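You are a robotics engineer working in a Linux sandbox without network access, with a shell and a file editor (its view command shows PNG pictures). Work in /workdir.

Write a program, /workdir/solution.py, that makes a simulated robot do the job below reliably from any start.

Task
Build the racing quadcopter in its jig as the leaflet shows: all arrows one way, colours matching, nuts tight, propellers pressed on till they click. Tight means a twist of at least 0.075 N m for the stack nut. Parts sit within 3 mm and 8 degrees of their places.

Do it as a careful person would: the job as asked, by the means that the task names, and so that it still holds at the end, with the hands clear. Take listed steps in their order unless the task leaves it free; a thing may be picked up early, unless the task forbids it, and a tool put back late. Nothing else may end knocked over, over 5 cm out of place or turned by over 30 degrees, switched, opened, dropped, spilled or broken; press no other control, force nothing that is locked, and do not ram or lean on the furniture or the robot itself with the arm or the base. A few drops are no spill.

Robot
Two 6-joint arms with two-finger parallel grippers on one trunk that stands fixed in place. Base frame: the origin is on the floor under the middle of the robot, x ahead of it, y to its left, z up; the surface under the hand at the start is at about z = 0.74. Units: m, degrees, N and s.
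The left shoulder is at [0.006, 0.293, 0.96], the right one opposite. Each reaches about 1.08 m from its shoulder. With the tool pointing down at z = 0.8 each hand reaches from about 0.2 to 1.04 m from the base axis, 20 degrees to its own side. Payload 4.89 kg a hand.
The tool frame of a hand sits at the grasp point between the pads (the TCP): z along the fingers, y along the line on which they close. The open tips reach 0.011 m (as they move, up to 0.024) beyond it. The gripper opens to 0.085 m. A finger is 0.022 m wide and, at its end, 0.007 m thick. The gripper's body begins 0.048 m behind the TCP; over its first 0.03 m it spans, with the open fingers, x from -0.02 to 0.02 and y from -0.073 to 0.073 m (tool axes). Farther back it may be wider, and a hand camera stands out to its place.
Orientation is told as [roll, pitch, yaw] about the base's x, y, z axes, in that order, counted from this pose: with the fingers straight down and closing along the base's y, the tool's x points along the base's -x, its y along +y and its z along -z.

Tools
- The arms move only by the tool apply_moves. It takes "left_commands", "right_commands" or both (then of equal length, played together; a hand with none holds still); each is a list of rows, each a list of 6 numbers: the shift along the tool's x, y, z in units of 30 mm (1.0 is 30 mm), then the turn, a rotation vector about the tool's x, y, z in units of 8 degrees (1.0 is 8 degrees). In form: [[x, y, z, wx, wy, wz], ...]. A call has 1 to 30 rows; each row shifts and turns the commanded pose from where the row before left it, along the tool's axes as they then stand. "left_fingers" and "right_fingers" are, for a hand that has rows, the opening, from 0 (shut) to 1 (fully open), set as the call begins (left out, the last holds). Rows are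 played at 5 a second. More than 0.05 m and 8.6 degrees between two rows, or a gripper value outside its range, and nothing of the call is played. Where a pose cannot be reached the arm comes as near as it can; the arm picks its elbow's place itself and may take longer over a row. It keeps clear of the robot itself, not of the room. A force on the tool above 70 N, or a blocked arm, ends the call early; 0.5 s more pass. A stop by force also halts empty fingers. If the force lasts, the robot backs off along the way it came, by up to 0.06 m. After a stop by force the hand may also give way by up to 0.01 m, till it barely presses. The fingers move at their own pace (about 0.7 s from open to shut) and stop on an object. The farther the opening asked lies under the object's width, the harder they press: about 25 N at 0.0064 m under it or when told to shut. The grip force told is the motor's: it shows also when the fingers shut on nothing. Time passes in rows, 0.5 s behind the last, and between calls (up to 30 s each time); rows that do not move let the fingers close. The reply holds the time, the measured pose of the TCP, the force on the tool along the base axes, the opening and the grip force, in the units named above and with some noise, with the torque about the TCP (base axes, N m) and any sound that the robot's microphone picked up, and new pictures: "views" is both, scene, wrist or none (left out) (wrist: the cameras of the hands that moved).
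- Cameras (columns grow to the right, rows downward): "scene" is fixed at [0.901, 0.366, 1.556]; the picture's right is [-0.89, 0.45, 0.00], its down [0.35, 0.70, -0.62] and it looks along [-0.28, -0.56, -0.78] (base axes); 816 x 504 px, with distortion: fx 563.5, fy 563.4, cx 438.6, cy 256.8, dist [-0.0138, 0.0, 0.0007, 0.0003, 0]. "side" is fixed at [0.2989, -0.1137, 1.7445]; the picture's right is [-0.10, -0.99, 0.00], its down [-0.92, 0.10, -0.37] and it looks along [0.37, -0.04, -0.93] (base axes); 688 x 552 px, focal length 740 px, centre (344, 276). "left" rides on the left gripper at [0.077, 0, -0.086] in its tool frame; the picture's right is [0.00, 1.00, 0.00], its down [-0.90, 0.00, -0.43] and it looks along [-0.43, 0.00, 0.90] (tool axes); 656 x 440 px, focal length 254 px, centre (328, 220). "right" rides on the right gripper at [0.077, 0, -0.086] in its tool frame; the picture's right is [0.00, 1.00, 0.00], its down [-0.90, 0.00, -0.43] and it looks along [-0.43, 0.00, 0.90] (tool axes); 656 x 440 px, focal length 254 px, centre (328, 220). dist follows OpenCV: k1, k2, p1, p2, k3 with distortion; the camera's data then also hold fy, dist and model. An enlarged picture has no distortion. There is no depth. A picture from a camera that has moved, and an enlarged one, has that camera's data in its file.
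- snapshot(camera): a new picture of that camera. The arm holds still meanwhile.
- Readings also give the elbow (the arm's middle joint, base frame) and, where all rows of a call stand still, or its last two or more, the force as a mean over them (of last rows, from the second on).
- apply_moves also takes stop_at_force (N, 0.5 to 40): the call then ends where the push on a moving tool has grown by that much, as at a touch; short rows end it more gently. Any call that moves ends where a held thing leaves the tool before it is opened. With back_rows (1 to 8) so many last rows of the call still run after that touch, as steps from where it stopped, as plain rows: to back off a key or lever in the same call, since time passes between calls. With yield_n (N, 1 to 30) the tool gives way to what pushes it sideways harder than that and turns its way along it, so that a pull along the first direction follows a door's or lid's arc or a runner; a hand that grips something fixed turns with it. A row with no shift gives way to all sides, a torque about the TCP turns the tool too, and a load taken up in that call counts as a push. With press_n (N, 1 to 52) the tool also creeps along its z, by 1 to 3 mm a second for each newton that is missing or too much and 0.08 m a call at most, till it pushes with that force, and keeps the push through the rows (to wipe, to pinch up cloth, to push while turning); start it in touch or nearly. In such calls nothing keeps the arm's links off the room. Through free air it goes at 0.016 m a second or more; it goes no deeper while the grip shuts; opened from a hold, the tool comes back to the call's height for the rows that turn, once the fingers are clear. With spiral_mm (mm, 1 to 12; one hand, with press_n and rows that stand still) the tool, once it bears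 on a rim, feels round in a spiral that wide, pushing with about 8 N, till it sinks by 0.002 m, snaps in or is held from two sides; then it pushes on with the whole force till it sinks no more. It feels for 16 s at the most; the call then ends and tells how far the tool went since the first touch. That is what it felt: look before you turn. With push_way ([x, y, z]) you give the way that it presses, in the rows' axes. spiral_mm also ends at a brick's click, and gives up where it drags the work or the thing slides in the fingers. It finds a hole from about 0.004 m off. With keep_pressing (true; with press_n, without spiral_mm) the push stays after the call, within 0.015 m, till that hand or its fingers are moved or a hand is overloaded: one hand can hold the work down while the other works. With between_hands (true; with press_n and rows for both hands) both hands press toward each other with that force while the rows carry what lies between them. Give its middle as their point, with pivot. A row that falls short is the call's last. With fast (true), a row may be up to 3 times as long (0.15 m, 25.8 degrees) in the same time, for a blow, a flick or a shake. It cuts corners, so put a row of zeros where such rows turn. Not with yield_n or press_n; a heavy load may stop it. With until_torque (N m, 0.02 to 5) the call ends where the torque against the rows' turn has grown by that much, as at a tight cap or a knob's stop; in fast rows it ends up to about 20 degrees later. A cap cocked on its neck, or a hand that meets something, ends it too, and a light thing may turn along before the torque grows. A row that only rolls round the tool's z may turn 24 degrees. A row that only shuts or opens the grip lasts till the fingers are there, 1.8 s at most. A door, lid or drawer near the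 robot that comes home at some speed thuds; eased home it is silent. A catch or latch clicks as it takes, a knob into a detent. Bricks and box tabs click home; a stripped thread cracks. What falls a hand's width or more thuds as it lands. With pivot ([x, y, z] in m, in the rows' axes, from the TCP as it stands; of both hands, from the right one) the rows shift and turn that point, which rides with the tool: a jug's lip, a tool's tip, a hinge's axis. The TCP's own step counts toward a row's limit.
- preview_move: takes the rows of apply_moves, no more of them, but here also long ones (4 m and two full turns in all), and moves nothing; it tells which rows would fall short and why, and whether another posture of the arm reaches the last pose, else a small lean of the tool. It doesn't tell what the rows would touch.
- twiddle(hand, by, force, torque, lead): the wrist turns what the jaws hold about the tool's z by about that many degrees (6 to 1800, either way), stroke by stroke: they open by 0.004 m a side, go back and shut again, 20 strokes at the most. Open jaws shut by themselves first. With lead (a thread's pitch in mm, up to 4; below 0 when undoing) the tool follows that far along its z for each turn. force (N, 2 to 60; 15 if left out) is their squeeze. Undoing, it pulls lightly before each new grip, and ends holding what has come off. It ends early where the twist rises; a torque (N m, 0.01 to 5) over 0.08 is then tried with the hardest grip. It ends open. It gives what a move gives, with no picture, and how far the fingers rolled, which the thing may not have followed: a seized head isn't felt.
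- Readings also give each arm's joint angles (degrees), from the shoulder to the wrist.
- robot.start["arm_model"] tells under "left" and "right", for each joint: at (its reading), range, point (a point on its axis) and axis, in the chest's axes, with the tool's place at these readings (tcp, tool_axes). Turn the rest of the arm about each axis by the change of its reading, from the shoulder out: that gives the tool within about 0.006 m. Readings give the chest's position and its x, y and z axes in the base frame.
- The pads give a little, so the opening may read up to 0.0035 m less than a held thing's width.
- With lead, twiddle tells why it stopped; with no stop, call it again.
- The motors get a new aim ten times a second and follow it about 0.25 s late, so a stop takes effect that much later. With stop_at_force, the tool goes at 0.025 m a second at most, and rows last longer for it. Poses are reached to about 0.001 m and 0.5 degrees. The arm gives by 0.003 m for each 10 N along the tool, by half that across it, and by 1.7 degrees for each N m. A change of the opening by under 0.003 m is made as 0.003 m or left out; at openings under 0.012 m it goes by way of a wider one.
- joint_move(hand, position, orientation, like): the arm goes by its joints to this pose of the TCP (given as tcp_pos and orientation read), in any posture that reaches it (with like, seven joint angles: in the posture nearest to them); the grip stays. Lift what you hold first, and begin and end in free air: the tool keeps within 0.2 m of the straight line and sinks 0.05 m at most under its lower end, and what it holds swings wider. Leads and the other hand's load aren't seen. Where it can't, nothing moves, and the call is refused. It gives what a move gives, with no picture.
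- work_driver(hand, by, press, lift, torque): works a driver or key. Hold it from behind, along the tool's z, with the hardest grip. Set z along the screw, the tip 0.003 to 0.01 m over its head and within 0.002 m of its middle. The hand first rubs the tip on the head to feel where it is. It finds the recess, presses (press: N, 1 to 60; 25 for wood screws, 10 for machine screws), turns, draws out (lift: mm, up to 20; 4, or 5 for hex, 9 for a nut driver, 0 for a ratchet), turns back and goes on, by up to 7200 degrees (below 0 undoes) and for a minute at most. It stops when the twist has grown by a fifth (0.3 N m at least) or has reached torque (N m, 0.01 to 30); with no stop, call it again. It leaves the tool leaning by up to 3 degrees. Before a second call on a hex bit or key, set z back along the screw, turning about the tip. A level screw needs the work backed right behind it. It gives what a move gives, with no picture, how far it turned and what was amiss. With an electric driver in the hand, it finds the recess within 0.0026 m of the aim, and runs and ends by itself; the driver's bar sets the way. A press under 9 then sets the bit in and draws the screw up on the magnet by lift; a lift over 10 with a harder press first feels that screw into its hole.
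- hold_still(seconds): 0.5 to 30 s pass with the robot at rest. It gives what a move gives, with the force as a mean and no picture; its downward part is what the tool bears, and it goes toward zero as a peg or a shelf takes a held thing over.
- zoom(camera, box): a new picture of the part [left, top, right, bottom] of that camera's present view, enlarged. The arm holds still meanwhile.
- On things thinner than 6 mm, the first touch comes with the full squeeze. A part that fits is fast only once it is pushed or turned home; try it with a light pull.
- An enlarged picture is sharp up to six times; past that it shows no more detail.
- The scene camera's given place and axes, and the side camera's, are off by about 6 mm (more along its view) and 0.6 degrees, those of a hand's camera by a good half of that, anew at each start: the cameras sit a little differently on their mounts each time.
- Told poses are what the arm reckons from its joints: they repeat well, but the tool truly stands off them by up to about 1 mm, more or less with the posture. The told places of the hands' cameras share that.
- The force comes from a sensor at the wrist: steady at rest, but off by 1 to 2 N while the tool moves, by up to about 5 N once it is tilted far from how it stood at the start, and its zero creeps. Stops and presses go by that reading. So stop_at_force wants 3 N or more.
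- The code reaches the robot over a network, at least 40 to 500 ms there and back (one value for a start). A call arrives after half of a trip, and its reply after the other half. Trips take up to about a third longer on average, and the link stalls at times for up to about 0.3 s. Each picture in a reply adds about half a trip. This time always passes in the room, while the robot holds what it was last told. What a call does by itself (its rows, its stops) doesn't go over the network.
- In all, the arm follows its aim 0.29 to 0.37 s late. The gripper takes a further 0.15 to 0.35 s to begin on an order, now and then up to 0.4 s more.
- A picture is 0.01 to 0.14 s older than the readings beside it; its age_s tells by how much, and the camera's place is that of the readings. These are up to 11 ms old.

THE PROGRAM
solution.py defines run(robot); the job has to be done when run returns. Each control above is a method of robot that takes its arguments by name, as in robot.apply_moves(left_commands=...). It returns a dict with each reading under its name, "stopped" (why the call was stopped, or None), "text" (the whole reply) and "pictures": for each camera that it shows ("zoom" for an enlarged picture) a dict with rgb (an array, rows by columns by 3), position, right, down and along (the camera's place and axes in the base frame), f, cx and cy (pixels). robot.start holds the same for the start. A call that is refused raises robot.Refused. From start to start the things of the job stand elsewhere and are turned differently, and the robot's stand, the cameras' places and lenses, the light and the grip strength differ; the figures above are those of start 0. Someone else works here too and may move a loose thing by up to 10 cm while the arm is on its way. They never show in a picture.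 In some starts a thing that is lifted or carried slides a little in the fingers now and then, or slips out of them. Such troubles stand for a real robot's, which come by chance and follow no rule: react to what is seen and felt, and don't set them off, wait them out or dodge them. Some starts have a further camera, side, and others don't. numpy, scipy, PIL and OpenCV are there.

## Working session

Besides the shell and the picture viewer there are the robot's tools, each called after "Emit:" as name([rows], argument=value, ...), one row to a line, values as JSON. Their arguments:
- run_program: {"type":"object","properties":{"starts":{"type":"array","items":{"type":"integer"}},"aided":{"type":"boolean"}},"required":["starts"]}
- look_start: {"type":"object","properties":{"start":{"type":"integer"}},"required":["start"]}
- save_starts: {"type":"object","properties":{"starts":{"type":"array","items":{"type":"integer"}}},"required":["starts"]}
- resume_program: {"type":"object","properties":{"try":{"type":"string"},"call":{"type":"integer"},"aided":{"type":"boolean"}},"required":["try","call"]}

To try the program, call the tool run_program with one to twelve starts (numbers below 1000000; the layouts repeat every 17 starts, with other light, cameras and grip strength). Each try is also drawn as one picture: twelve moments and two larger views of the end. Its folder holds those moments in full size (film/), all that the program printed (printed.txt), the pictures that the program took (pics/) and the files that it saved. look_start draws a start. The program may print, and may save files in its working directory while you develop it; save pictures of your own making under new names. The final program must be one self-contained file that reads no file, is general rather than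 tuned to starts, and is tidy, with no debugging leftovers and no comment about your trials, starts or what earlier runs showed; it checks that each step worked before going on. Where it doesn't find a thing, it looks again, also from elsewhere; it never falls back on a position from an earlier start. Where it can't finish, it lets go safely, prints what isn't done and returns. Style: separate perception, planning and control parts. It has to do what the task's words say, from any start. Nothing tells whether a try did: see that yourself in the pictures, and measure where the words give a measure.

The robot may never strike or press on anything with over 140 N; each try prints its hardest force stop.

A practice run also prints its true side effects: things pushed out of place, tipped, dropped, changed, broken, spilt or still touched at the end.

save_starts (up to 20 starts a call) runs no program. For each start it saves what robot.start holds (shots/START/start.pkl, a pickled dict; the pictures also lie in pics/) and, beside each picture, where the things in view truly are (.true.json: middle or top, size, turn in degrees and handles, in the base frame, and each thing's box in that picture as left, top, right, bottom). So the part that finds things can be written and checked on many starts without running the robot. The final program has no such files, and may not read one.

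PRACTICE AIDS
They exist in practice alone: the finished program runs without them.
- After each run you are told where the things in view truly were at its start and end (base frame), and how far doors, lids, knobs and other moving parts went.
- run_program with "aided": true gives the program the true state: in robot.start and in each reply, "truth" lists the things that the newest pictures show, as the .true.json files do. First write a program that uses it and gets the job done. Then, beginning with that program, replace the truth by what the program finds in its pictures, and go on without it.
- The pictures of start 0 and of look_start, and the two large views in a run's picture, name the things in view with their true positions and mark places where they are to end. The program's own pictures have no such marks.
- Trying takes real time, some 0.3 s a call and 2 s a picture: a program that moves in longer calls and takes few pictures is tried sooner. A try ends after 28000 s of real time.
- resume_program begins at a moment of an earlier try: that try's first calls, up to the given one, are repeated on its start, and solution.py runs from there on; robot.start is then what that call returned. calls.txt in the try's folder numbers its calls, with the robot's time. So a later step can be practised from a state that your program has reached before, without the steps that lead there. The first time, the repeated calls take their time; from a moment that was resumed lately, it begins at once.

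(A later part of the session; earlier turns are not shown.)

```bash
cd /workdir; sed -n 1,272p src/25_parts.py
```

```text
# ======================================================================================
# The kit: each thing's outline, its solids and how it is held, with z = 0 on its underside
# ======================================================================================

CORNERS = [(1, 1), (1, -1), (-1, -1), (-1, 1)]
SCREWS = [(20.0 * a, 20.0 * b) for a, b in CORNERS]
SCREW_TOP = 52.6
JIG_BED = 21.4
MOTOR_AT, MOTOR_TOP, SHAFT_TOP = 110.3, 22.9, 30.3
SCREW_HOLE = (28.3, 0.0, 0.0)       # in a motor arm

# The paints at their fullest: the logarithms of red and of blue against green.
PAINTS = {"red": (1.3, -0.1), "blue": (-0.45, 0.75), "purple": (1.1, 1.55), "orange": (0.85, -1.05),
          "green": (-0.76, -0.48), "pale green": (-0.3, -0.22), "grey": (0.07, -0.12)}

# An upright prism: a box of half sizes a and b round (x, y), grown by radius.
Solid = namedtuple("Solid", "x y a b radius foot top")
# The pads close across width at x, their tips at that height, with the hand at one of the turns.
Grip = namedtuple("Grip", "x width height turns")
ANY_TURN, SQUARE_TURNS = tuple(range(-180, 180, 15)), (0, 90, 180, -90)
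ALONG_EDGE = (0.0, -15.0, 15.0)
# A way to pinch a part that lies anyhow: the pads close along the y of frame, across width.
Hold = namedtuple("Hold", "frame width")
# Points all over a thing in no order, their outward normals, and the thing's whole area.
Surface = namedtuple("Surface", "points normals area")


class Kind:
    """A kind of thing. It looks the same again after a turn by symmetry (0 for any turn).

    Its solids enclose it. Its body, where given, is its exact shape in solids, and blades tells
    how far points lie outside the rest of it."""

    def __init__(self, name, colour, outline, solids, symmetry, grip=None, holds=(), underside=(),
                 body=None, blades=None):
        self.name, self.colour, self.outline, self.solids = name, colour, outline, solids
        self.symmetry, self.grip, self.holds = symmetry, grip, holds
        self.underside, self.body, self.blades = underside, body or solids, blades

    def shape(self, points):
        """How far points lie outside it; below zero they are inside."""
        distance = outside(self.body, points)
        return np.minimum(distance, self.blades(points)) if self.blades else distance

    @cached_property
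    def core(self):
        """Its stoutest solid."""
        return max(self.solids, key=girth)

    @cached_property
    def centre(self):
        return np.array([self.core.x, 0.0, (self.core.foot + self.core.top) / 2])

    @cached_property
    def reach(self):
        """How far it reaches from its centre."""
        return float(np.linalg.norm(self.surface.points - self.centre, axis=1).max())

    @cached_property
    def bounds(self):
        """How far it reaches along each of its axes."""
        return np.abs(extent_of(self, np.eye(4))).max(0)

    @cached_property
    def all_round(self):
        """Its outline as seen from any side."""
        marks = picked(self.outline.edges, np.abs(self.outline.edges.side) != NEAR)
        rims = joined([chain(rim_of(solid), solid.foot, solid.top) for solid in self.body])
        outward = np.cross(rims.tangents, [0, 0, 1.0])
        rims = picked(rims, self.shape(rims.points + 0.5 * outward) > 0.2)
        rods = [(s.x, s.y, s.radius, s.foot, s.top) for s in self.body if not s.a]
        return Outline([marks, rims, *self.underside], rods, self.shape)

    @cached_property
    def surface(self):
        corners, gap = extent_of(self, np.eye(4)), 0.7
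        axes = [np.arange(low - 1.0, high + 1.0, gap)
                for low, high in zip(corners.min(0), corners.max(0))]
        points = np.stack(np.meshgrid(*axes), -1).reshape(-1, 3)
        points = points[np.abs(self.shape(points)) < gap / 2]
        normals = unit(np.stack([self.shape(points + way) - self.shape(points - way)
                                 for way in 0.1 * np.eye(3)], 1))
        points -= normals * self.shape(points)[:, None]
        outer = np.flatnonzero(self.shape(points + 0.5 * normals) > 0.2)
        chosen = np.random.default_rng(0).permutation(outer)[:1600]
        return Surface(points[chosen], normals[chosen], len(outer) * gap ** 2)


def girth(solid):
    """The radius of the largest circle that fits into a solid."""
    return min(solid.a, solid.b) + solid.radius


def beside(solid, points):
    """How far points, given in the thing's axes, lie to the side of one of its solids."""
    x, y = np.abs(points[..., 0] - solid.x) - solid.a, np.abs(points[..., 1] - solid.y) - solid.b
    within = np.minimum(np.maximum(x, y), 0)
    return np.hypot(np.maximum(x, 0), np.maximum(y, 0)) + within - solid.radius


def outside(solids, points):
    """How far points lie outside the solids; below zero they are inside."""
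    z = points[..., 2]
    return np.min([np.maximum(beside(solid, points), np.maximum(solid.foot - z, z - solid.top))
                   for solid in solids], axis=0)


def rim_of(solid):
    """The corners of a solid's rim, once round and back to the first."""
    count = max(1, round(solid.radius / 2))
    corners = [(solid.x + a * solid.a + solid.radius * math.cos(turn),
                solid.y + b * solid.b + solid.radius * math.sin(turn))
               for quarter, (a, b) in enumerate([(1, 1), (-1, 1), (-1, -1), (1, -1)])
               for turn in np.pi / 2 * (quarter + np.linspace(0.0, 1.0, count + 2))]
    return [corner for corner, last in zip([*corners, corners[0]], [corners[-2], *corners])
            if math.dist(corner, last) > 0.01]


def rim_at(solid, *heights):
    return [(*corner, z) for corner in rim_of(solid) for z in heights]


def bores(places, radius, shade=EITHER, count=20):
    """The mouths of holes in an underside."""
    return [moved(circle(0, 0, 0, radius, shade, BELOW, count), pose(x, y) @ leaning(180))
            for x, y in places]


def pinches(x, z, width, turns, offsets=(0.0,)):
    return [Hold(pose(x, 0.0, z, turn) @ pose(x=offset), width)
            for turn in turns for offset in offsets]


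def flat_pinches(height, places=(0.0,)):
    """Holds by the top and the underside."""
    return [Hold(nudge([x, 0.0, height / 2, roll, 0.0, 0.0]), height)
            for x in places for roll in (90.0, -90.0)]


def block(x0, x1, half_width, foot, top):
    return Solid((x0 + x1) / 2, 0.0, (x1 - x0) / 2, half_width, 0.0, foot, top)


def drum(x, y, radius, foot, top):
    return Solid(x, y, 0.0, 0.0, radius, foot, top)


def board(foot, top):
    return Solid(0.0, 0.0, 23.0, 23.0, 4.0, foot, top)


def patch(x, y, a, b, z, shade, gap=2.0):
    return moved(rectangle(-a, a, b, z, shade, gap=gap), pose(x, y))


def board_rim(foot, top):
    return joined([moved(chain([(27, -23), (27, 23)], foot, top), pose(yaw=turn))
                   for turn in (0, 90, 180, 270)])


def jig_kind():
    pieces = [arrow(61.1, 80.9, 97.5, 4.9, 13.3, 9.0, LIGHTER)]
    for turn in (0, 180):
        pieces += [moved(line((*a, JIG_BED), (*b, JIG_BED), LIGHTER), pose(yaw=turn))
                   for a, b in (((11, -31.1), (56.2, -31.1)), ((56.2, -31.1), (56.2, -11)),
                                ((56.2, 11), (56.2, 31.1)), ((56.2, 31.1), (11, 31.1)))]
    solids = [block(-99.5, 99.5, 99.5, 0, 9), block(-56.2, 56.2, 31.1, 9, JIG_BED)]
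    for a, b in CORNERS:
        pieces += [circle(78.1 * a, 78.1 * b, 24.1, 11.8, side=FAR, count=30),
                   circle(78.1 * a, 78.1 * b, 9.0, 11.8, side=NEAR, count=30)]
        solids.append(drum(78.1 * a, 78.1 * b, 12, 9, 24.1))
    solids += [Solid(54.3 * sign, 0, 1.8, 8.5, 0, JIG_BED, 27) for sign in (1, -1)]
    solids += [Solid(0, 29.3 * sign, 8.5, 1.8, 0, JIG_BED, 27) for sign in (1, -1)]
    return Kind("jig", "pale green", Outline(pieces), solids, symmetry=360)


def bottom_plate_kind():
    rim = [[(-25, -27), (25, -27)], [(27, -25), (27, -15)], [(28, -13.8), (40, -12.8)]]
    pieces = [moved(chain(corners, 0.0, 2.6), pose(yaw=turn))
              for corners in rim for turn in (0, 180)]
    pieces += [moved(chain([(27, 15), (27, 25)], 0.0, 2.6), pose(yaw=turn)) for turn in (0, 180)]
    pieces += [chain([(-28, 13.8), (-51, 12)], 0.0, 2.6), chain([(-52, 11), (-52, -11)], 0.0, 2.6),
               arrow(32.0, 39.8, 46.5, 2.0, 5.4, 25.2, LIGHTER, gap=1.0),
               rectangle(30.2, 47.4, 10.2, 25.0, side=FAR, trim=2.0),
               rectangle(-47.9, -32.9, 7.8, 11.1, side=FAR, trim=2.0)]
    pieces += [circle(x, y, SCREW_TOP, 1.52, count=16) for x, y in SCREWS]
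    rods = [(x, y, *rod) for x, y in SCREWS for rod in ((2.25, 8.0, 40.0), (2.43, 40.5, 51.0))]
    solids = [block(-27, 27, 27, 0, 2.6), block(-52, 52, 13, 0, 2.6),
              block(29.5, 48, 10.6, 2.6, 25.2), block(48, 55, 6.5, 8, 21),
              block(-48, -32.5, 8, 2.6, 11.2),
              *(drum(x, y, 2.2, 2.6, SCREW_TOP) for x, y in SCREWS)]
    return Kind("bottom plate", "grey", Outline(pieces, rods), solids, symmetry=360,
                grip=Grip(39.0, 21.0, 9.0, (0, 180)),
                holds=pinches(39.0, 16.0, 21.0, (0, 180)) + pinches(0.0, 1.3, 54.0, (0, 180))
                + pinches(0.0, 1.3, 54.0, (90, -90), (-20.0, 20.0)))


def motor_face():
    mark = patch(9.3, 0, 1.96, 1.96, MOTOR_TOP, EITHER, gap=1.0)
    marks = [moved(mark, pose(MOTOR_AT, 0, 0, turn)) for turn in range(0, 360, 60)]
    return joined([*marks, circle(MOTOR_AT, 0, MOTOR_TOP, 13.1, side=FAR, count=48)])


def motor_arm_kind(colour):
    foot = circle(MOTOR_AT, 0, 0.0, 14.8, side=NEAR, count=48)
    pieces = [circle(12.7, 0, 4.7, 2.5), circle(28.3, 0, 4.7, 2.5), motor_face(),
              chain([(92, 7.5), (9.3, 7.5), (1.8, 0), (9.3, -7.5), (92, -7.5)], 0.0, 4.7),
              rectangle(41.2, 49.0, 6.3, 8.1, LIGHTER, gap=1.2),
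              picked(foot, foot.points[:, 0] > 99)]
    solids = [block(4, 100, 7.5, 0, 4.7), block(41, 49, 6.3, 4.7, 8.1),
              drum(MOTOR_AT, 0, 14.8, 0, MOTOR_TOP), drum(MOTOR_AT, 0, 2, MOTOR_TOP, SHAFT_TOP)]
    return Kind(f"{colour} motor arm", colour, Outline(pieces), solids, symmetry=360,
                grip=Grip(MOTOR_AT, 28.0, 8.5, ANY_TURN),
                holds=pinches(MOTOR_AT, 15.0, 28.0, ANY_TURN)
                + pinches(70.0, 2.3, 15.0, (0, 180), (-9, 9)) + flat_pinches(4.7, (64.0, 80.0)),
                underside=bores([(12.7, 0), (28.3, 0)], 2.5))


def speed_controller_kind():
    pieces = [circle(x, y, 8.0, 2.72, DARKER) for x, y in SCREWS]
    pieces += [arrow(-9.0, 5.35, 17.0, 3.4, 9.4, 8.0, DARKER),
               rectangle(-27.1, 27.1, 27.1, 8.0, side=FAR, trim=4.0)]
    pieces += [patch(0, y, 13.05, 0.55, 8.0, DARKER, gap=4.0)
               for y in (-24.05, -18.05, 18.05, 24.05)]
    return Kind("speed controller", "grey", Outline(pieces), [board(0, 8)], symmetry=360,
                grip=Grip(0.0, 54.0, 1.0, SQUARE_TURNS),
                holds=pinches(0.0, 4.0, 54.0, SQUARE_TURNS, ALONG_EDGE),
                underside=bores(SCREWS, 2.72))


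def flight_controller_kind():
    pieces = [circle(x, y, 2.0, 2.77) for x, y in SCREWS]
    pieces += [arrow(-9.7, 0.8, 9.7, 2.64, 7.2, 11.7, LIGHTER, gap=1.0), board_rim(0.0, 2.0)]
    solids = [board(0, 2), block(-12, 12, 12, 2, 11.7), block(-28.5, -23, 4.5, 2, 5.2)]
    return Kind("flight controller", "green", Outline(pieces), solids, symmetry=360,
                grip=Grip(0.0, 24.0, 3.6, SQUARE_TURNS),
                holds=pinches(0.0, 7.0, 24.0, SQUARE_TURNS)
                + pinches(0.0, 1.0, 54.0, (0, 180), ALONG_EDGE),
                underside=bores(SCREWS, 2.77))


def top_plate_kind():
    pieces = [circle(x, y, 15.1, 2.7, DARKER) for x, y in SCREWS]
    pieces += [arrow(-14.1, 1.4, 14.3, 3.78, 10.3, 15.1, LIGHTER),
               rectangle(-27.05, 27.05, 27.05, 15.1, side=FAR, trim=4.0)]
    return Kind("top plate", "orange", Outline(pieces), [board(0, 15.1)], symmetry=360,
                grip=Grip(0.0, 54.0, 2.0, SQUARE_TURNS),
                holds=pinches(0.0, 12.0, 54.0, SQUARE_TURNS, ALONG_EDGE),
                underside=bores(SCREWS, 2.7) + bores(SCREWS, 5.6),
                body=[board(12.2, 15.1), *(drum(x, y, 5.8, 0, 12.2) for x, y in SCREWS)])


def sleeve_kind():
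    pieces = [circle(0, 0, 12.0, 2.75, DARKER, count=32),
              circle(0, 0, 11.9, 6.05, side=FAR, count=32),
              circle(0, 0, 0.1, 6.15, side=NEAR, count=24)]
    return Kind("spacer sleeve", "grey", Outline(pieces, [(0, 0, 6.2, 1.0, 11.0)]),
                [drum(0, 0, 6.2, 0, 12)], symmetry=0, grip=Grip(0.0, 12.4, 1.8, ANY_TURN),
                holds=pinches(0.0, 6.0, 12.4, ANY_TURN) + flat_pinches(12.0),
                underside=bores([(0, 0)], 2.75, DARKER, 32))


def nut_kind():
    pieces = [circle(0, 0, 13.0, 2.73, DARKER, count=32),
              circle(0, 0, 13.0, 7.62, side=FAR, count=40),
              circle(0, 0, 2.8, 7.8, side=NEAR, count=24)]
    return Kind("stack nut", "purple", Outline(pieces, [(0, 0, 7.83, 4.0, 11.0)]),
                [drum(0, 0, 7.9, 0, 13)], symmetry=0, grip=Grip(0.0, 15.7, 3.0, ANY_TURN),
                holds=pinches(0.0, 7.5, 15.7, ANY_TURN) + flat_pinches(13.0),
                underside=bores([(0, 0)], 2.73, DARKER, 32) + bores([(0, 0)], 5.2),
                body=[drum(0, 0, 5.3, 0, 3), drum(0, 0, 7.8, 3, 13)])
```

```bash
cd /workdir && ls && wc -l solution.py && cp solution.py /tmp/sol_check.py && python3 dev/build.py && cmp solution.py /tmp/sol_check.py && echo same && ls runs | tail -5
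```

```text
bak
dev
pics
runs
shots
solution.py
src
start0
2712 solution.py
built 2712 lines
unused: ['motor_arm_kind'] []
same
036_start147
037_start148
037_start149
037_start150
037_start151
```

Emit:
run_program(starts=[152,153,154,155,156,157,158,159,160,161,162,163])

```text
start 152: the program ran to its end; ended at 1653 s after 665 calls; force stops 0; side effects: none; picture: runs/038_start152/film.png
truly, at the start (base frame, m): bottom plate middle [0.6, -0.006, 0.766], turned 1.0 degrees; motor arm middle [0.632, 0.199, 0.755], turned -170.0 degrees; spacer sleeve middle [0.509, 0.011, 0.746], turned 56.0 degrees; motor arm middle [0.652, 0.096, 0.755], turned -56.0 degrees; spacer sleeve middle [0.514, -0.134, 0.746], turned 132.0 degrees; motor arm middle [0.968, 0.115, 0.755], turned 29.0 degrees; spacer sleeve middle [0.788, -0.165, 0.746], turned 175.0 degrees; motor arm middle [0.774, 0.172, 0.755], turned 105.0 degrees; spacer sleeve middle [0.826, 0.137, 0.746], turned 8.0 degrees; speed controller middle [0.857, -0.517, 0.744], turned 115.0 degrees; flight controller middle [0.79, -0.294, 0.746], turned -101.0 degrees; top plate middle [0.695, -0.489, 0.747], turned -81.0 degrees; push-on propeller middle [0.588, -0.498, 0.746], turned 134.0 degrees; stack nut middle [0.746, -0.405, 0.746], turned 69.0 degrees; push-on propeller middle [0.409, -0.291, 0.746], turned 38.0 degrees; stack nut middle [0.656, -0.347, 0.746], turned 176.0 degrees
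truly, at the end (base frame, m): bottom plate middle [0.664, -0.184, 0.788], turned -102.0 degrees; motor arm middle [0.698, -0.235, 0.78], turned -58.0 degrees; spacer sleeve middle [0.649, -0.158, 0.784], turned 45.0 degrees; motor arm middle [0.611, -0.215, 0.78], turned -148.0 degrees; spacer sleeve middle [0.641, -0.197, 0.784], turned 120.0 degrees; motor arm middle [0.63, -0.128, 0.78], turned 122.0 degrees; spacer sleeve middle [0.68, -0.205, 0.784], turned -137.0 degrees; motor arm middle [0.718, -0.147, 0.78], turned 32.0 degrees; spacer sleeve middle [0.688, -0.166, 0.784], turned -2.0 degrees; speed controller middle [0.664, -0.182, 0.774], turned -102.0 degrees; flight controller middle [0.664, -0.182, 0.796], turned -102.0 degrees; top plate middle [0.664, -0.181, 0.799], turned -102.0 degrees; push-on propeller middle [0.606, -0.089, 0.795], turned 122.0 degrees; stack nut middle [0.641, -0.197, 0.814], turned 86.0 degrees; push-on propeller middle [0.572, -0.24, 0.795], turned 33.0 degrees; stack nut middle [0.68, -0.205, 0.814], turned -161.0 degrees

start 153: the program ran to its end; ended at 1830 s after 709 calls; force stops 0; side effects: none; picture: runs/038_start153/film.png
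truly, at the start (base frame, m): bottom plate middle [0.818, -0.085, 0.766], turned -101.0 degrees; motor arm middle [0.456, -0.094, 0.755], turned 73.0 degrees; spacer sleeve middle [0.622, 0.19, 0.746], turned -41.0 degrees; motor arm middle [0.688, 0.129, 0.755], turned -86.0 degrees; spacer sleeve middle [0.783, -0.298, 0.746], turned 159.0 degrees; motor arm middle [0.815, 0.016, 0.755], turned 11.0 degrees; spacer sleeve middle [0.721, -0.066, 0.746], turned -89.0 degrees; motor arm middle [0.613, -0.024, 0.755], turned -8.0 degrees; spacer sleeve middle [0.803, 0.102, 0.746], turned -28.0 degrees; speed controller middle [0.745, -0.362, 0.744], turned -91.0 degrees; flight controller middle [0.788, -0.449, 0.746], turned -178.0 degrees; top plate middle [0.493, -0.365, 0.747], turned 21.0 degrees; push-on propeller middle [0.617, -0.438, 0.746], turned 162.0 degrees; stack nut middle [0.688, -0.591, 0.746], turned -9.0 degrees; push-on propeller middle [0.532, -0.556, 0.746], turned 167.0 degrees; stack nut middle [0.543, -0.186, 0.746], turned -10.0 degrees
truly, at the end (base frame, m): bottom plate middle [0.664, -0.184, 0.788], turned -102.0 degrees; motor arm middle [0.699, -0.235, 0.78], turned -58.0 degrees; spacer sleeve middle [0.649, -0.157, 0.784], turned -68.0 degrees; motor arm middle [0.718, -0.147, 0.78], turned 32.0 degrees; spacer sleeve middle [0.641, -0.196, 0.784], turned 161.0 degrees; motor arm middle [0.63, -0.127, 0.78], turned 122.0 degrees; spacer sleeve middle [0.68, -0.204, 0.784], turned -102.0 degrees; motor arm middle [0.611, -0.215, 0.78], turned -148.0 degrees; spacer sleeve middle [0.688, -0.166, 0.784], turned -41.0 degrees; speed controller middle [0.664, -0.181, 0.774], turned -103.0 degrees; flight controller middle [0.665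, -0.181, 0.796], turned -102.0 degrees; top plate middle [0.664, -0.181, 0.799], turned -102.0 degrees; push-on propeller middle [0.724, -0.275, 0.795], turned 122.0 degrees; stack nut middle [0.689, -0.166, 0.814], turned 16.0 degrees; push-on propeller middle [0.758, -0.122, 0.795], turned -148.0 degrees; stack nut middle [0.68, -0.205, 0.814], turned 13.0 degrees

start 154: the program ran to its end; ended at 1802 s after 704 calls; force stops 0; side effects: none; picture: runs/038_start154/film.png
truly, at the start (base frame, m): bottom plate middle [0.884, -0.106, 0.766], turned -96.0 degrees; motor arm middle [0.564, 0.095, 0.755], turned -77.0 degrees; spacer sleeve middle [0.659, 0.242, 0.746], turned 144.0 degrees; motor arm middle [0.849, 0.163, 0.755], turned -174.0 degrees; spacer sleeve middle [0.634, -0.007, 0.746], turned -85.0 degrees; motor arm middle [0.935, 0.064, 0.755], turned -64.0 degrees; spacer sleeve middle [0.701, 0.027, 0.746], turned -37.0 degrees; motor arm middle [0.802, -0.022, 0.755], turned -70.0 degrees; spacer sleeve middle [0.639, -0.037, 0.746], turned 122.0 degrees; speed controller middle [0.878, -0.219, 0.744], turned -103.0 degrees; flight controller middle [0.573, -0.286, 0.746], turned -39.0 degrees; top plate middle [0.787, -0.434, 0.747], turned 79.0 degrees; push-on propeller middle [0.81, -0.322, 0.746], turned -59.0 degrees; stack nut middle [0.565, -0.142, 0.746], turned -52.0 degrees; push-on propeller middle [0.495, -0.429, 0.746], turned -172.0 degrees; stack nut middle [0.693, -0.319, 0.746], turned -59.0 degrees
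truly, at the end (base frame, m): bottom plate middle [0.714, -0.184, 0.788], turned -102.0 degrees; motor arm middle [0.748, -0.234, 0.78], turned -58.0 degrees; spacer sleeve middle [0.738, -0.166, 0.784], turned 116.0 degrees; motor arm middle [0.768, -0.148, 0.78], turned 32.0 degrees; spacer sleeve middle [0.691, -0.196, 0.784], turned -97.0 degrees; motor arm middle [0.68, -0.127, 0.78], turned 122.0 degrees; spacer sleeve middle [0.7, -0.158, 0.784], turned -49.0 degrees; motor arm middle [0.661, -0.215, 0.78], turned -148.0 degrees; spacer sleeve middle [0.73, -0.205, 0.784], turned 78.0 degrees; speed controller middle [0.715, -0.181, 0.774], turned -103.0 degrees; flight controller middle [0.715, -0.181, 0.796], turned -103.0 degrees; top plate middle [0.715, -0.181, 0.799], turned -103.0 degrees; push-on propeller middle [0.656, -0.088, 0.795], turned -58.0 degrees; stack nut middle [0.699, -0.157, 0.814], turned -50.0 degrees; push-on propeller middle [0.621, -0.24, 0.795], turned -147.0 degrees; stack nut middle [0.73, -0.205, 0.814], turned -27.0 degrees

start 155: the program ran to its end; ended at 1624 s after 638 calls; force stops 0; side effects: none; picture: runs/038_start155/film.png
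truly, at the start (base frame, m): bottom plate middle [0.847, -0.11, 0.766], turned -101.0 degrees; motor arm middle [0.569, -0.056, 0.755], turned -103.0 degrees; spacer sleeve middle [0.807, -0.011, 0.746], turned -11.0 degrees; motor arm middle [0.685, 0.094, 0.755], turned 35.0 degrees; spacer sleeve middle [0.53, 0.052, 0.746], turned -74.0 degrees; motor arm middle [1.009, 0.05, 0.755], turned 136.0 degrees; spacer sleeve middle [0.486, -0.018, 0.746], turned -140.0 degrees; motor arm middle [0.841, 0.115, 0.755], turned 89.0 degrees; spacer sleeve middle [0.736, -0.062, 0.746], turned 164.0 degrees; speed controller middle [0.81, -0.236, 0.744], turned -122.0 degrees; flight controller middle [0.777, -0.334, 0.746], turned -75.0 degrees; top plate middle [0.629, -0.314, 0.747], turned 17.0 degrees; push-on propeller middle [0.797, -0.476, 0.746], turned -176.0 degrees; stack nut middle [0.382, -0.303, 0.746], turned 122.0 degrees; push-on propeller middle [0.471, -0.295, 0.746], turned -130.0 degrees; stack nut middle [0.58, -0.458, 0.746], turned 176.0 degrees
truly, at the end (base frame, m): bottom plate middle [0.664, -0.184, 0.788], turned -101.0 degrees; motor arm middle [0.698, -0.235, 0.78], turned -59.0 degrees; spacer sleeve middle [0.641, -0.197, 0.784], turned -25.0 degrees; motor arm middle [0.611, -0.215, 0.78], turned -148.0 degrees; spacer sleeve middle [0.688, -0.166, 0.784], turned -102.0 degrees; motor arm middle [0.63, -0.128, 0.78], turned 121.0 degrees; spacer sleeve middle [0.649, -0.158, 0.784], turned -150.0 degrees; motor arm middle [0.718, -0.147, 0.78], turned 33.0 degrees; spacer sleeve middle [0.68, -0.205, 0.784], turned 151.0 degrees; speed controller middle [0.665, -0.181, 0.774], turned -101.0 degrees; flight controller middle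 [0.665, -0.181, 0.796], turned -101.0 degrees; top plate middle [0.665, -0.182, 0.799], turned -101.0 degrees; push-on propeller middle [0.722, -0.275, 0.795], turned 121.0 degrees; stack nut middle [0.641, -0.197, 0.814], turned 151.0 degrees; push-on propeller middle [0.571, -0.24, 0.795], turned -148.0 degrees; stack nut middle [0.649, -0.158, 0.814], turned -145.0 degrees

start 156: the program ran to its end; ended at 1760 s after 637 calls; force stops 0; side effects: none; picture: runs/038_start156/film.png
truly, at the start (base frame, m): bottom plate middle [0.623, 0.028, 0.766], turned -83.0 degrees; motor arm middle [0.558, 0.289, 0.755], turned -124.0 degrees; spacer sleeve middle [0.52, -0.137, 0.746], turned 152.0 degrees; motor arm middle [0.715, 0.027, 0.755], turned -93.0 degrees; spacer sleeve middle [0.719, 0.189, 0.746], turned -95.0 degrees; motor arm middle [1.003, 0.085, 0.755], turned -179.0 degrees; spacer sleeve middle [0.808, -0.115, 0.746], turned 179.0 degrees; motor arm middle [0.796, 0.07, 0.755], turned 92.0 degrees; spacer sleeve middle [0.553, -0.058, 0.746], turned -105.0 degrees; speed controller middle [0.79, -0.212, 0.744], turned -99.0 degrees; flight controller middle [0.685, -0.336, 0.746], turned -162.0 degrees; top plate middle [0.78, -0.38, 0.747], turned -91.0 degrees; push-on propeller middle [0.363, -0.294, 0.746], turned -159.0 degrees; stack nut middle [0.467, -0.144, 0.746], turned 67.0 degrees; push-on propeller middle [0.752, -0.545, 0.746], turned -131.0 degrees; stack nut middle [0.75, -0.32, 0.746], turned -169.0 degrees
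truly, at the end (base frame, m): bottom plate middle [0.664, -0.184, 0.788], turned -102.0 degrees; motor arm middle [0.698, -0.235, 0.78], turned -58.0 degrees; spacer sleeve middle [0.68, -0.205, 0.784], turned 139.0 degrees; motor arm middle [0.611, -0.215, 0.78], turned -147.0 degrees; spacer sleeve middle [0.688, -0.166, 0.784], turned -122.0 degrees; motor arm middle [0.63, -0.129, 0.78], turned 122.0 degrees; spacer sleeve middle [0.641, -0.196, 0.784], turned 152.0 degrees; motor arm middle [0.718, -0.147, 0.78], turned 32.0 degrees; spacer sleeve middle [0.65, -0.158, 0.784], turned -117.0 degrees; speed controller middle [0.665, -0.181, 0.774], turned -102.0 degrees; flight controller middle [0.664, -0.181, 0.796], turned -102.0 degrees; top plate middle [0.664, -0.182, 0.799], turned -102.0 degrees; push-on propeller middle [0.723, -0.275, 0.795], turned 122.0 degrees; stack nut middle [0.649, -0.158, 0.814], turned 57.0 degrees; push-on propeller middle [0.758, -0.122, 0.795], turned -148.0 degrees; stack nut middle [0.68, -0.205, 0.814], turned -128.0 degrees

start 157: the program ran to its end; ended at 1927 s after 711 calls; force stops 0; side effects: none; picture: runs/038_start157/film.png
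truly, at the start (base frame, m): bottom plate middle [0.812, -0.059, 0.766], turned -89.0 degrees; motor arm middle [0.893, 0.091, 0.755], turned 144.0 degrees; spacer sleeve middle [0.798, -0.227, 0.746], turned 19.0 degrees; motor arm middle [0.605, 0.072, 0.755], turned 91.0 degrees; spacer sleeve middle [0.697, 0.095, 0.746], turned 160.0 degrees; motor arm middle [0.441, 0.035, 0.755], turned 111.0 degrees; spacer sleeve middle [0.757, -0.257, 0.746], turned 15.0 degrees; motor arm middle [0.787, 0.113, 0.755], turned 76.0 degrees; spacer sleeve middle [0.684, 0.233, 0.746], turned -80.0 degrees; speed controller middle [0.773, -0.585, 0.744], turned 116.0 degrees; flight controller middle [0.685, -0.376, 0.746], turned -83.0 degrees; top plate middle [0.783, -0.339, 0.747], turned -107.0 degrees; push-on propeller middle [0.638, -0.297, 0.746], turned 74.0 degrees; stack nut middle [0.737, -0.013, 0.746], turned -19.0 degrees; push-on propeller middle [0.45, -0.166, 0.746], turned -12.0 degrees; stack nut middle [0.766, -0.225, 0.746], turned -167.0 degrees
truly, at the end (base frame, m): bottom plate middle [0.664, -0.184, 0.788], turned -102.0 degrees; motor arm middle [0.63, -0.128, 0.78], turned 122.0 degrees; spacer sleeve middle [0.68, -0.205, 0.784], turned 22.0 degrees; motor arm middle [0.611, -0.215, 0.78], turned -148.0 degrees; spacer sleeve middle [0.641, -0.197, 0.784], turned 133.0 degrees; motor arm middle [0.698, -0.235, 0.78], turned -58.0 degrees; spacer sleeve middle [0.688, -0.166, 0.784], turned 19.0 degrees; motor arm middle [0.718, -0.148, 0.78], turned 32.0 degrees; spacer sleeve middle [0.649, -0.158, 0.784], turned -108.0 degrees; speed controller middle [0.664, -0.181, 0.774], turned -102.0 degrees; flight controller middle [0.664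, -0.181, 0.796], turned -102.0 degrees; top plate middle [0.664, -0.181, 0.799], turned -102.0 degrees; push-on propeller middle [0.605, -0.089, 0.795], turned 122.0 degrees; stack nut middle [0.68, -0.205, 0.814], turned -20.0 degrees; push-on propeller middle [0.571, -0.24, 0.795], turned 32.0 degrees; stack nut middle [0.688, -0.166, 0.814], turned -154.0 degrees

start 158: the program ran to its end; ended at 1693 s after 633 calls; force stops 0; side effects: none; picture: runs/038_start158/film.png
truly, at the start (base frame, m): bottom plate middle [0.882, -0.218, 0.766], turned -109.0 degrees; motor arm middle [0.745, 0.101, 0.755], turned 11.0 degrees; spacer sleeve middle [0.789, -0.029, 0.746], turned -163.0 degrees; motor arm middle [0.518, -0.078, 0.755], turned 173.0 degrees; spacer sleeve middle [0.522, -0.353, 0.746], turned 123.0 degrees; motor arm middle [0.929, -0.044, 0.755], turned -48.0 degrees; spacer sleeve middle [0.588, -0.262, 0.746], turned 91.0 degrees; motor arm middle [0.691, -0.111, 0.755], turned 162.0 degrees; spacer sleeve middle [0.595, -0.146, 0.746], turned -133.0 degrees; speed controller middle [0.88, -0.333, 0.744], turned -114.0 degrees; flight controller middle [0.824, -0.442, 0.746], turned -95.0 degrees; top plate middle [0.547, -0.44, 0.747], turned -17.0 degrees; push-on propeller middle [0.633, -0.584, 0.746], turned -3.0 degrees; stack nut middle [0.554, -0.246, 0.746], turned 171.0 degrees; push-on propeller middle [0.485, -0.59, 0.746], turned 31.0 degrees; stack nut middle [0.711, -0.392, 0.746], turned 139.0 degrees
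truly, at the end (base frame, m): bottom plate middle [0.714, -0.283, 0.788], turned -103.0 degrees; motor arm middle [0.748, -0.335, 0.78], turned -58.0 degrees; spacer sleeve middle [0.738, -0.266, 0.784], turned -175.0 degrees; motor arm middle [0.768, -0.247, 0.78], turned 33.0 degrees; spacer sleeve middle [0.7, -0.257, 0.784], turned 140.0 degrees; motor arm middle [0.68, -0.228, 0.78], turned 122.0 degrees; spacer sleeve middle [0.729, -0.305, 0.784], turned 92.0 degrees; motor arm middle [0.661, -0.315, 0.78], turned -147.0 degrees; spacer sleeve middle [0.69, -0.296, 0.784], turned -146.0 degrees; speed controller middle [0.714, -0.281, 0.774], turned -103.0 degrees; flight controller middle [0.714, -0.281, 0.796], turned -103.0 degrees; top plate middle [0.715, -0.281, 0.799], turned -103.0 degrees; push-on propeller middle [0.656, -0.188, 0.795], turned 122.0 degrees; stack nut middle [0.729, -0.305, 0.814], turned 160.0 degrees; push-on propeller middle [0.622, -0.34, 0.795], turned 33.0 degrees; stack nut middle [0.738, -0.266, 0.814], turned 167.0 degrees

start 159: the program ran to its end; ended at 2052 s after 706 calls; force stops 0; side effects: none; picture: runs/038_start159/film.png
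truly, at the start (base frame, m): bottom plate middle [0.822, -0.196, 0.766], turned -97.0 degrees; motor arm middle [0.497, 0.218, 0.755], turned 51.0 degrees; spacer sleeve middle [0.604, 0.116, 0.746], turned 170.0 degrees; motor arm middle [0.718, 0.101, 0.755], turned 78.0 degrees; spacer sleeve middle [0.957, 0.043, 0.746], turned 178.0 degrees; motor arm middle [0.896, 0.174, 0.755], turned -44.0 degrees; spacer sleeve middle [0.545, -0.032, 0.746], turned 163.0 degrees; motor arm middle [0.79, 0.138, 0.755], turned 81.0 degrees; spacer sleeve middle [0.555, 0.07, 0.746], turned -35.0 degrees; speed controller middle [0.684, -0.388, 0.744], turned 157.0 degrees; flight controller middle [0.638, -0.038, 0.746], turned -116.0 degrees; top plate middle [0.512, -0.566, 0.747], turned 14.0 degrees; push-on propeller middle [0.547, -0.324, 0.746], turned 172.0 degrees; stack nut middle [0.483, -0.111, 0.746], turned -53.0 degrees; push-on propeller middle [0.465, -0.447, 0.746], turned -110.0 degrees; stack nut middle [0.49, -0.066, 0.746], turned -125.0 degrees
truly, at the end (base frame, m): bottom plate middle [0.664, -0.184, 0.788], turned -102.0 degrees; motor arm middle [0.699, -0.235, 0.78], turned -58.0 degrees; spacer sleeve middle [0.65, -0.157, 0.784], turned 143.0 degrees; motor arm middle [0.611, -0.215, 0.78], turned -147.0 degrees; spacer sleeve middle [0.689, -0.166, 0.784], turned 165.0 degrees; motor arm middle [0.631, -0.128, 0.78], turned 122.0 degrees; spacer sleeve middle [0.68, -0.205, 0.784], turned 149.0 degrees; motor arm middle [0.718, -0.148, 0.78], turned 33.0 degrees; spacer sleeve middle [0.641, -0.196, 0.784], turned -61.0 degrees; speed controller middle [0.665, -0.181, 0.774], turned -102.0 degrees; flight controller middle [0.665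, -0.181, 0.796], turned -102.0 degrees; top plate middle [0.665, -0.181, 0.799], turned -102.0 degrees; push-on propeller middle [0.724, -0.274, 0.795], turned 122.0 degrees; stack nut middle [0.649, -0.158, 0.814], turned -74.0 degrees; push-on propeller middle [0.572, -0.241, 0.795], turned -147.0 degrees; stack nut middle [0.641, -0.197, 0.814], turned -137.0 degrees

start 160: the program ran to its end; ended at 1654 s after 628 calls; force stops 0; side effects: none; picture: runs/038_start160/film.png
truly, at the start (base frame, m): bottom plate middle [0.878, -0.094, 0.766], turned -99.0 degrees; motor arm middle [0.6, 0.07, 0.755], turned 83.0 degrees; spacer sleeve middle [0.489, -0.202, 0.746], turned -167.0 degrees; motor arm middle [0.792, 0.035, 0.755], turned 75.0 degrees; spacer sleeve middle [0.548, -0.173, 0.746], turned -29.0 degrees; motor arm middle [0.701, 0.159, 0.755], turned -7.0 degrees; spacer sleeve middle [0.51, -0.093, 0.746], turned 59.0 degrees; motor arm middle [0.966, 0.027, 0.755], turned 173.0 degrees; spacer sleeve middle [0.846, -0.272, 0.746], turned -8.0 degrees; speed controller middle [0.746, -0.078, 0.744], turned 164.0 degrees; flight controller middle [0.815, -0.375, 0.746], turned -138.0 degrees; top plate middle [0.806, -0.467, 0.747], turned -179.0 degrees; push-on propeller middle [0.545, -0.634, 0.746], turned 37.0 degrees; stack nut middle [0.722, -0.377, 0.746], turned 146.0 degrees; push-on propeller middle [0.528, -0.415, 0.746], turned 72.0 degrees; stack nut middle [0.622, -0.125, 0.746], turned 48.0 degrees
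truly, at the end (base frame, m): bottom plate middle [0.714, -0.234, 0.788], turned -101.0 degrees; motor arm middle [0.748, -0.284, 0.78], turned -59.0 degrees; spacer sleeve middle [0.699, -0.207, 0.784], turned -163.0 degrees; motor arm middle [0.661, -0.265, 0.78], turned -148.0 degrees; spacer sleeve middle [0.691, -0.246, 0.784], turned -41.0 degrees; motor arm middle [0.681, -0.177, 0.78], turned 122.0 degrees; spacer sleeve middle [0.738, -0.215, 0.784], turned 48.0 degrees; motor arm middle [0.768, -0.197, 0.78], turned 32.0 degrees; spacer sleeve middle [0.73, -0.254, 0.784], turned -5.0 degrees; speed controller middle [0.715, -0.231, 0.774], turned -102.0 degrees; flight controller middle [0.715, -0.231, 0.796], turned -102.0 degrees; top plate middle [0.715, -0.231, 0.799], turned -102.0 degrees; push-on propeller middle [0.656, -0.138, 0.795], turned 122.0 degrees; stack nut middle [0.699, -0.208, 0.814], turned 173.0 degrees; push-on propeller middle [0.621, -0.29, 0.795], turned 32.0 degrees; stack nut middle [0.73, -0.255, 0.814], turned 38.0 degrees

start 161: the program ran to its end; ended at 1704 s after 649 calls; force stops 0; side effects: none; picture: runs/038_start161/film.png
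truly, at the start (base frame, m): bottom plate middle [0.82, -0.171, 0.766], turned -93.0 degrees; motor arm middle [0.492, -0.098, 0.755], turned 155.0 degrees; spacer sleeve middle [0.643, -0.035, 0.746], turned -51.0 degrees; motor arm middle [0.677, 0.178, 0.755], turned -30.0 degrees; spacer sleeve middle [0.69, 0.082, 0.746], turned -5.0 degrees; motor arm middle [0.901, 0.159, 0.755], turned -43.0 degrees; spacer sleeve middle [0.754, 0.053, 0.746], turned -145.0 degrees; motor arm middle [0.929, 0.016, 0.755], turned 6.0 degrees; spacer sleeve middle [0.629, -0.002, 0.746], turned -177.0 degrees; speed controller middle [0.745, -0.038, 0.744], turned 98.0 degrees; flight controller middle [0.777, -0.316, 0.746], turned 104.0 degrees; top plate middle [0.718, -0.396, 0.747], turned -88.0 degrees; push-on propeller middle [0.479, -0.304, 0.746], turned -69.0 degrees; stack nut middle [0.599, -0.055, 0.746], turned 61.0 degrees; push-on propeller middle [0.474, -0.398, 0.746], turned -54.0 degrees; stack nut middle [0.803, -0.525, 0.746], turned 178.0 degrees
truly, at the end (base frame, m): bottom plate middle [0.664, -0.184, 0.788], turned -102.0 degrees; motor arm middle [0.699, -0.235, 0.78], turned -59.0 degrees; spacer sleeve middle [0.681, -0.205, 0.784], turned -78.0 degrees; motor arm middle [0.612, -0.215, 0.78], turned -147.0 degrees; spacer sleeve middle [0.689, -0.166, 0.784], turned -21.0 degrees; motor arm middle [0.631, -0.128, 0.78], turned 122.0 degrees; spacer sleeve middle [0.65, -0.158, 0.784], turned -157.0 degrees; motor arm middle [0.719, -0.147, 0.78], turned 32.0 degrees; spacer sleeve middle [0.642, -0.197, 0.784], turned 172.0 degrees; speed controller middle [0.665, -0.181, 0.774], turned -102.0 degrees; flight controller middle [0.665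, -0.181, 0.796], turned -101.0 degrees; top plate middle [0.665, -0.181, 0.799], turned -102.0 degrees; push-on propeller middle [0.723, -0.275, 0.795], turned -59.0 degrees; stack nut middle [0.689, -0.166, 0.814], turned 25.0 degrees; push-on propeller middle [0.572, -0.24, 0.795], turned 32.0 degrees; stack nut middle [0.641, -0.197, 0.814], turned -148.0 degrees

start 162: the program ran to its end; ended at 1681 s after 612 calls; force stops 0; side effects: none; picture: runs/038_start162/film.png
truly, at the start (base frame, m): bottom plate middle [0.818, -0.223, 0.766], turned -92.0 degrees; motor arm middle [0.565, 0.004, 0.755], turned -79.0 degrees; spacer sleeve middle [0.509, -0.249, 0.746], turned 32.0 degrees; motor arm middle [0.68, 0.047, 0.755], turned 177.0 degrees; spacer sleeve middle [0.798, 0.042, 0.746], turned -54.0 degrees; motor arm middle [0.874, 0.043, 0.755], turned -58.0 degrees; spacer sleeve middle [0.786, -0.113, 0.746], turned -14.0 degrees; motor arm middle [0.676, -0.1, 0.755], turned 111.0 degrees; spacer sleeve middle [0.632, 0.095, 0.746], turned 145.0 degrees; speed controller middle [0.944, -0.07, 0.744], turned -89.0 degrees; flight controller middle [0.678, -0.441, 0.746], turned 109.0 degrees; top plate middle [0.773, -0.483, 0.747], turned 17.0 degrees; push-on propeller middle [0.506, -0.614, 0.746], turned -43.0 degrees; stack nut middle [0.48, -0.363, 0.746], turned 85.0 degrees; push-on propeller middle [0.479, -0.469, 0.746], turned -22.0 degrees; stack nut middle [0.634, -0.512, 0.746], turned -35.0 degrees
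truly, at the end (base frame, m): bottom plate middle [0.664, -0.284, 0.788], turned -103.0 degrees; motor arm middle [0.698, -0.336, 0.78], turned -57.0 degrees; spacer sleeve middle [0.679, -0.305, 0.784], turned 19.0 degrees; motor arm middle [0.718, -0.248, 0.78], turned 33.0 degrees; spacer sleeve middle [0.649, -0.258, 0.784], turned -82.0 degrees; motor arm middle [0.63, -0.228, 0.78], turned 122.0 degrees; spacer sleeve middle [0.64, -0.296, 0.784], turned -28.0 degrees; motor arm middle [0.61, -0.315, 0.78], turned -148.0 degrees; spacer sleeve middle [0.688, -0.267, 0.784], turned 116.0 degrees; speed controller middle [0.664, -0.281, 0.774], turned -104.0 degrees; flight controller middle [0.664, -0.281, 0.796], turned -103.0 degrees; top plate middle [0.664, -0.281, 0.799], turned -103.0 degrees; push-on propeller middle [0.723, -0.375, 0.795], turned -57.0 degrees; stack nut middle [0.679, -0.305, 0.814], turned 92.0 degrees; push-on propeller middle [0.571, -0.34, 0.795], turned 33.0 degrees; stack nut middle [0.64, -0.297, 0.814], turned -8.0 degrees

start 163: the program ran to its end; ended at 1861 s after 719 calls; force stops 0; side effects: none; picture: runs/038_start163/film.png
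truly, at the start (base frame, m): bottom plate middle [0.89, -0.124, 0.766], turned -91.0 degrees; motor arm middle [0.645, 0.001, 0.755], turned -85.0 degrees; spacer sleeve middle [0.589, -0.203, 0.746], turned -154.0 degrees; motor arm middle [0.771, -0.002, 0.755], turned 128.0 degrees; spacer sleeve middle [0.747, -0.349, 0.746], turned -150.0 degrees; motor arm middle [0.887, 0.025, 0.755], turned 73.0 degrees; spacer sleeve middle [0.969, -0.049, 0.746], turned 1.0 degrees; motor arm middle [0.854, 0.151, 0.755], turned 179.0 degrees; spacer sleeve middle [0.694, 0.091, 0.746], turned -54.0 degrees; speed controller middle [0.615, -0.351, 0.744], turned 163.0 degrees; flight controller middle [0.847, -0.31, 0.746], turned -117.0 degrees; top plate middle [0.832, -0.6, 0.747], turned 115.0 degrees; push-on propeller middle [0.423, -0.38, 0.746], turned -154.0 degrees; stack nut middle [0.853, -0.48, 0.746], turned -45.0 degrees; push-on propeller middle [0.448, -0.521, 0.746], turned 38.0 degrees; stack nut middle [0.753, -0.44, 0.746], turned 73.0 degrees
truly, at the end (base frame, m): bottom plate middle [0.714, -0.233, 0.788], turned -103.0 degrees; motor arm middle [0.748, -0.285, 0.78], turned -58.0 degrees; spacer sleeve middle [0.729, -0.255, 0.784], turned -151.0 degrees; motor arm middle [0.66, -0.265, 0.78], turned -147.0 degrees; spacer sleeve middle [0.699, -0.207, 0.784], turned -147.0 degrees; motor arm middle [0.68, -0.178, 0.78], turned 122.0 degrees; spacer sleeve middle [0.738, -0.216, 0.784], turned -10.0 degrees; motor arm middle [0.768, -0.197, 0.78], turned 32.0 degrees; spacer sleeve middle [0.691, -0.246, 0.784], turned -81.0 degrees; speed controller middle [0.714, -0.231, 0.774], turned -103.0 degrees; flight controller middle [0.714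, -0.231, 0.796], turned -102.0 degrees; top plate middle [0.714, -0.231, 0.799], turned -103.0 degrees; push-on propeller middle [0.655, -0.138, 0.795], turned -58.0 degrees; stack nut middle [0.738, -0.216, 0.814], turned -24.0 degrees; push-on propeller middle [0.621, -0.29, 0.795], turned 33.0 degrees; stack nut middle [0.699, -0.207, 0.814], turned 99.0 degrees
```

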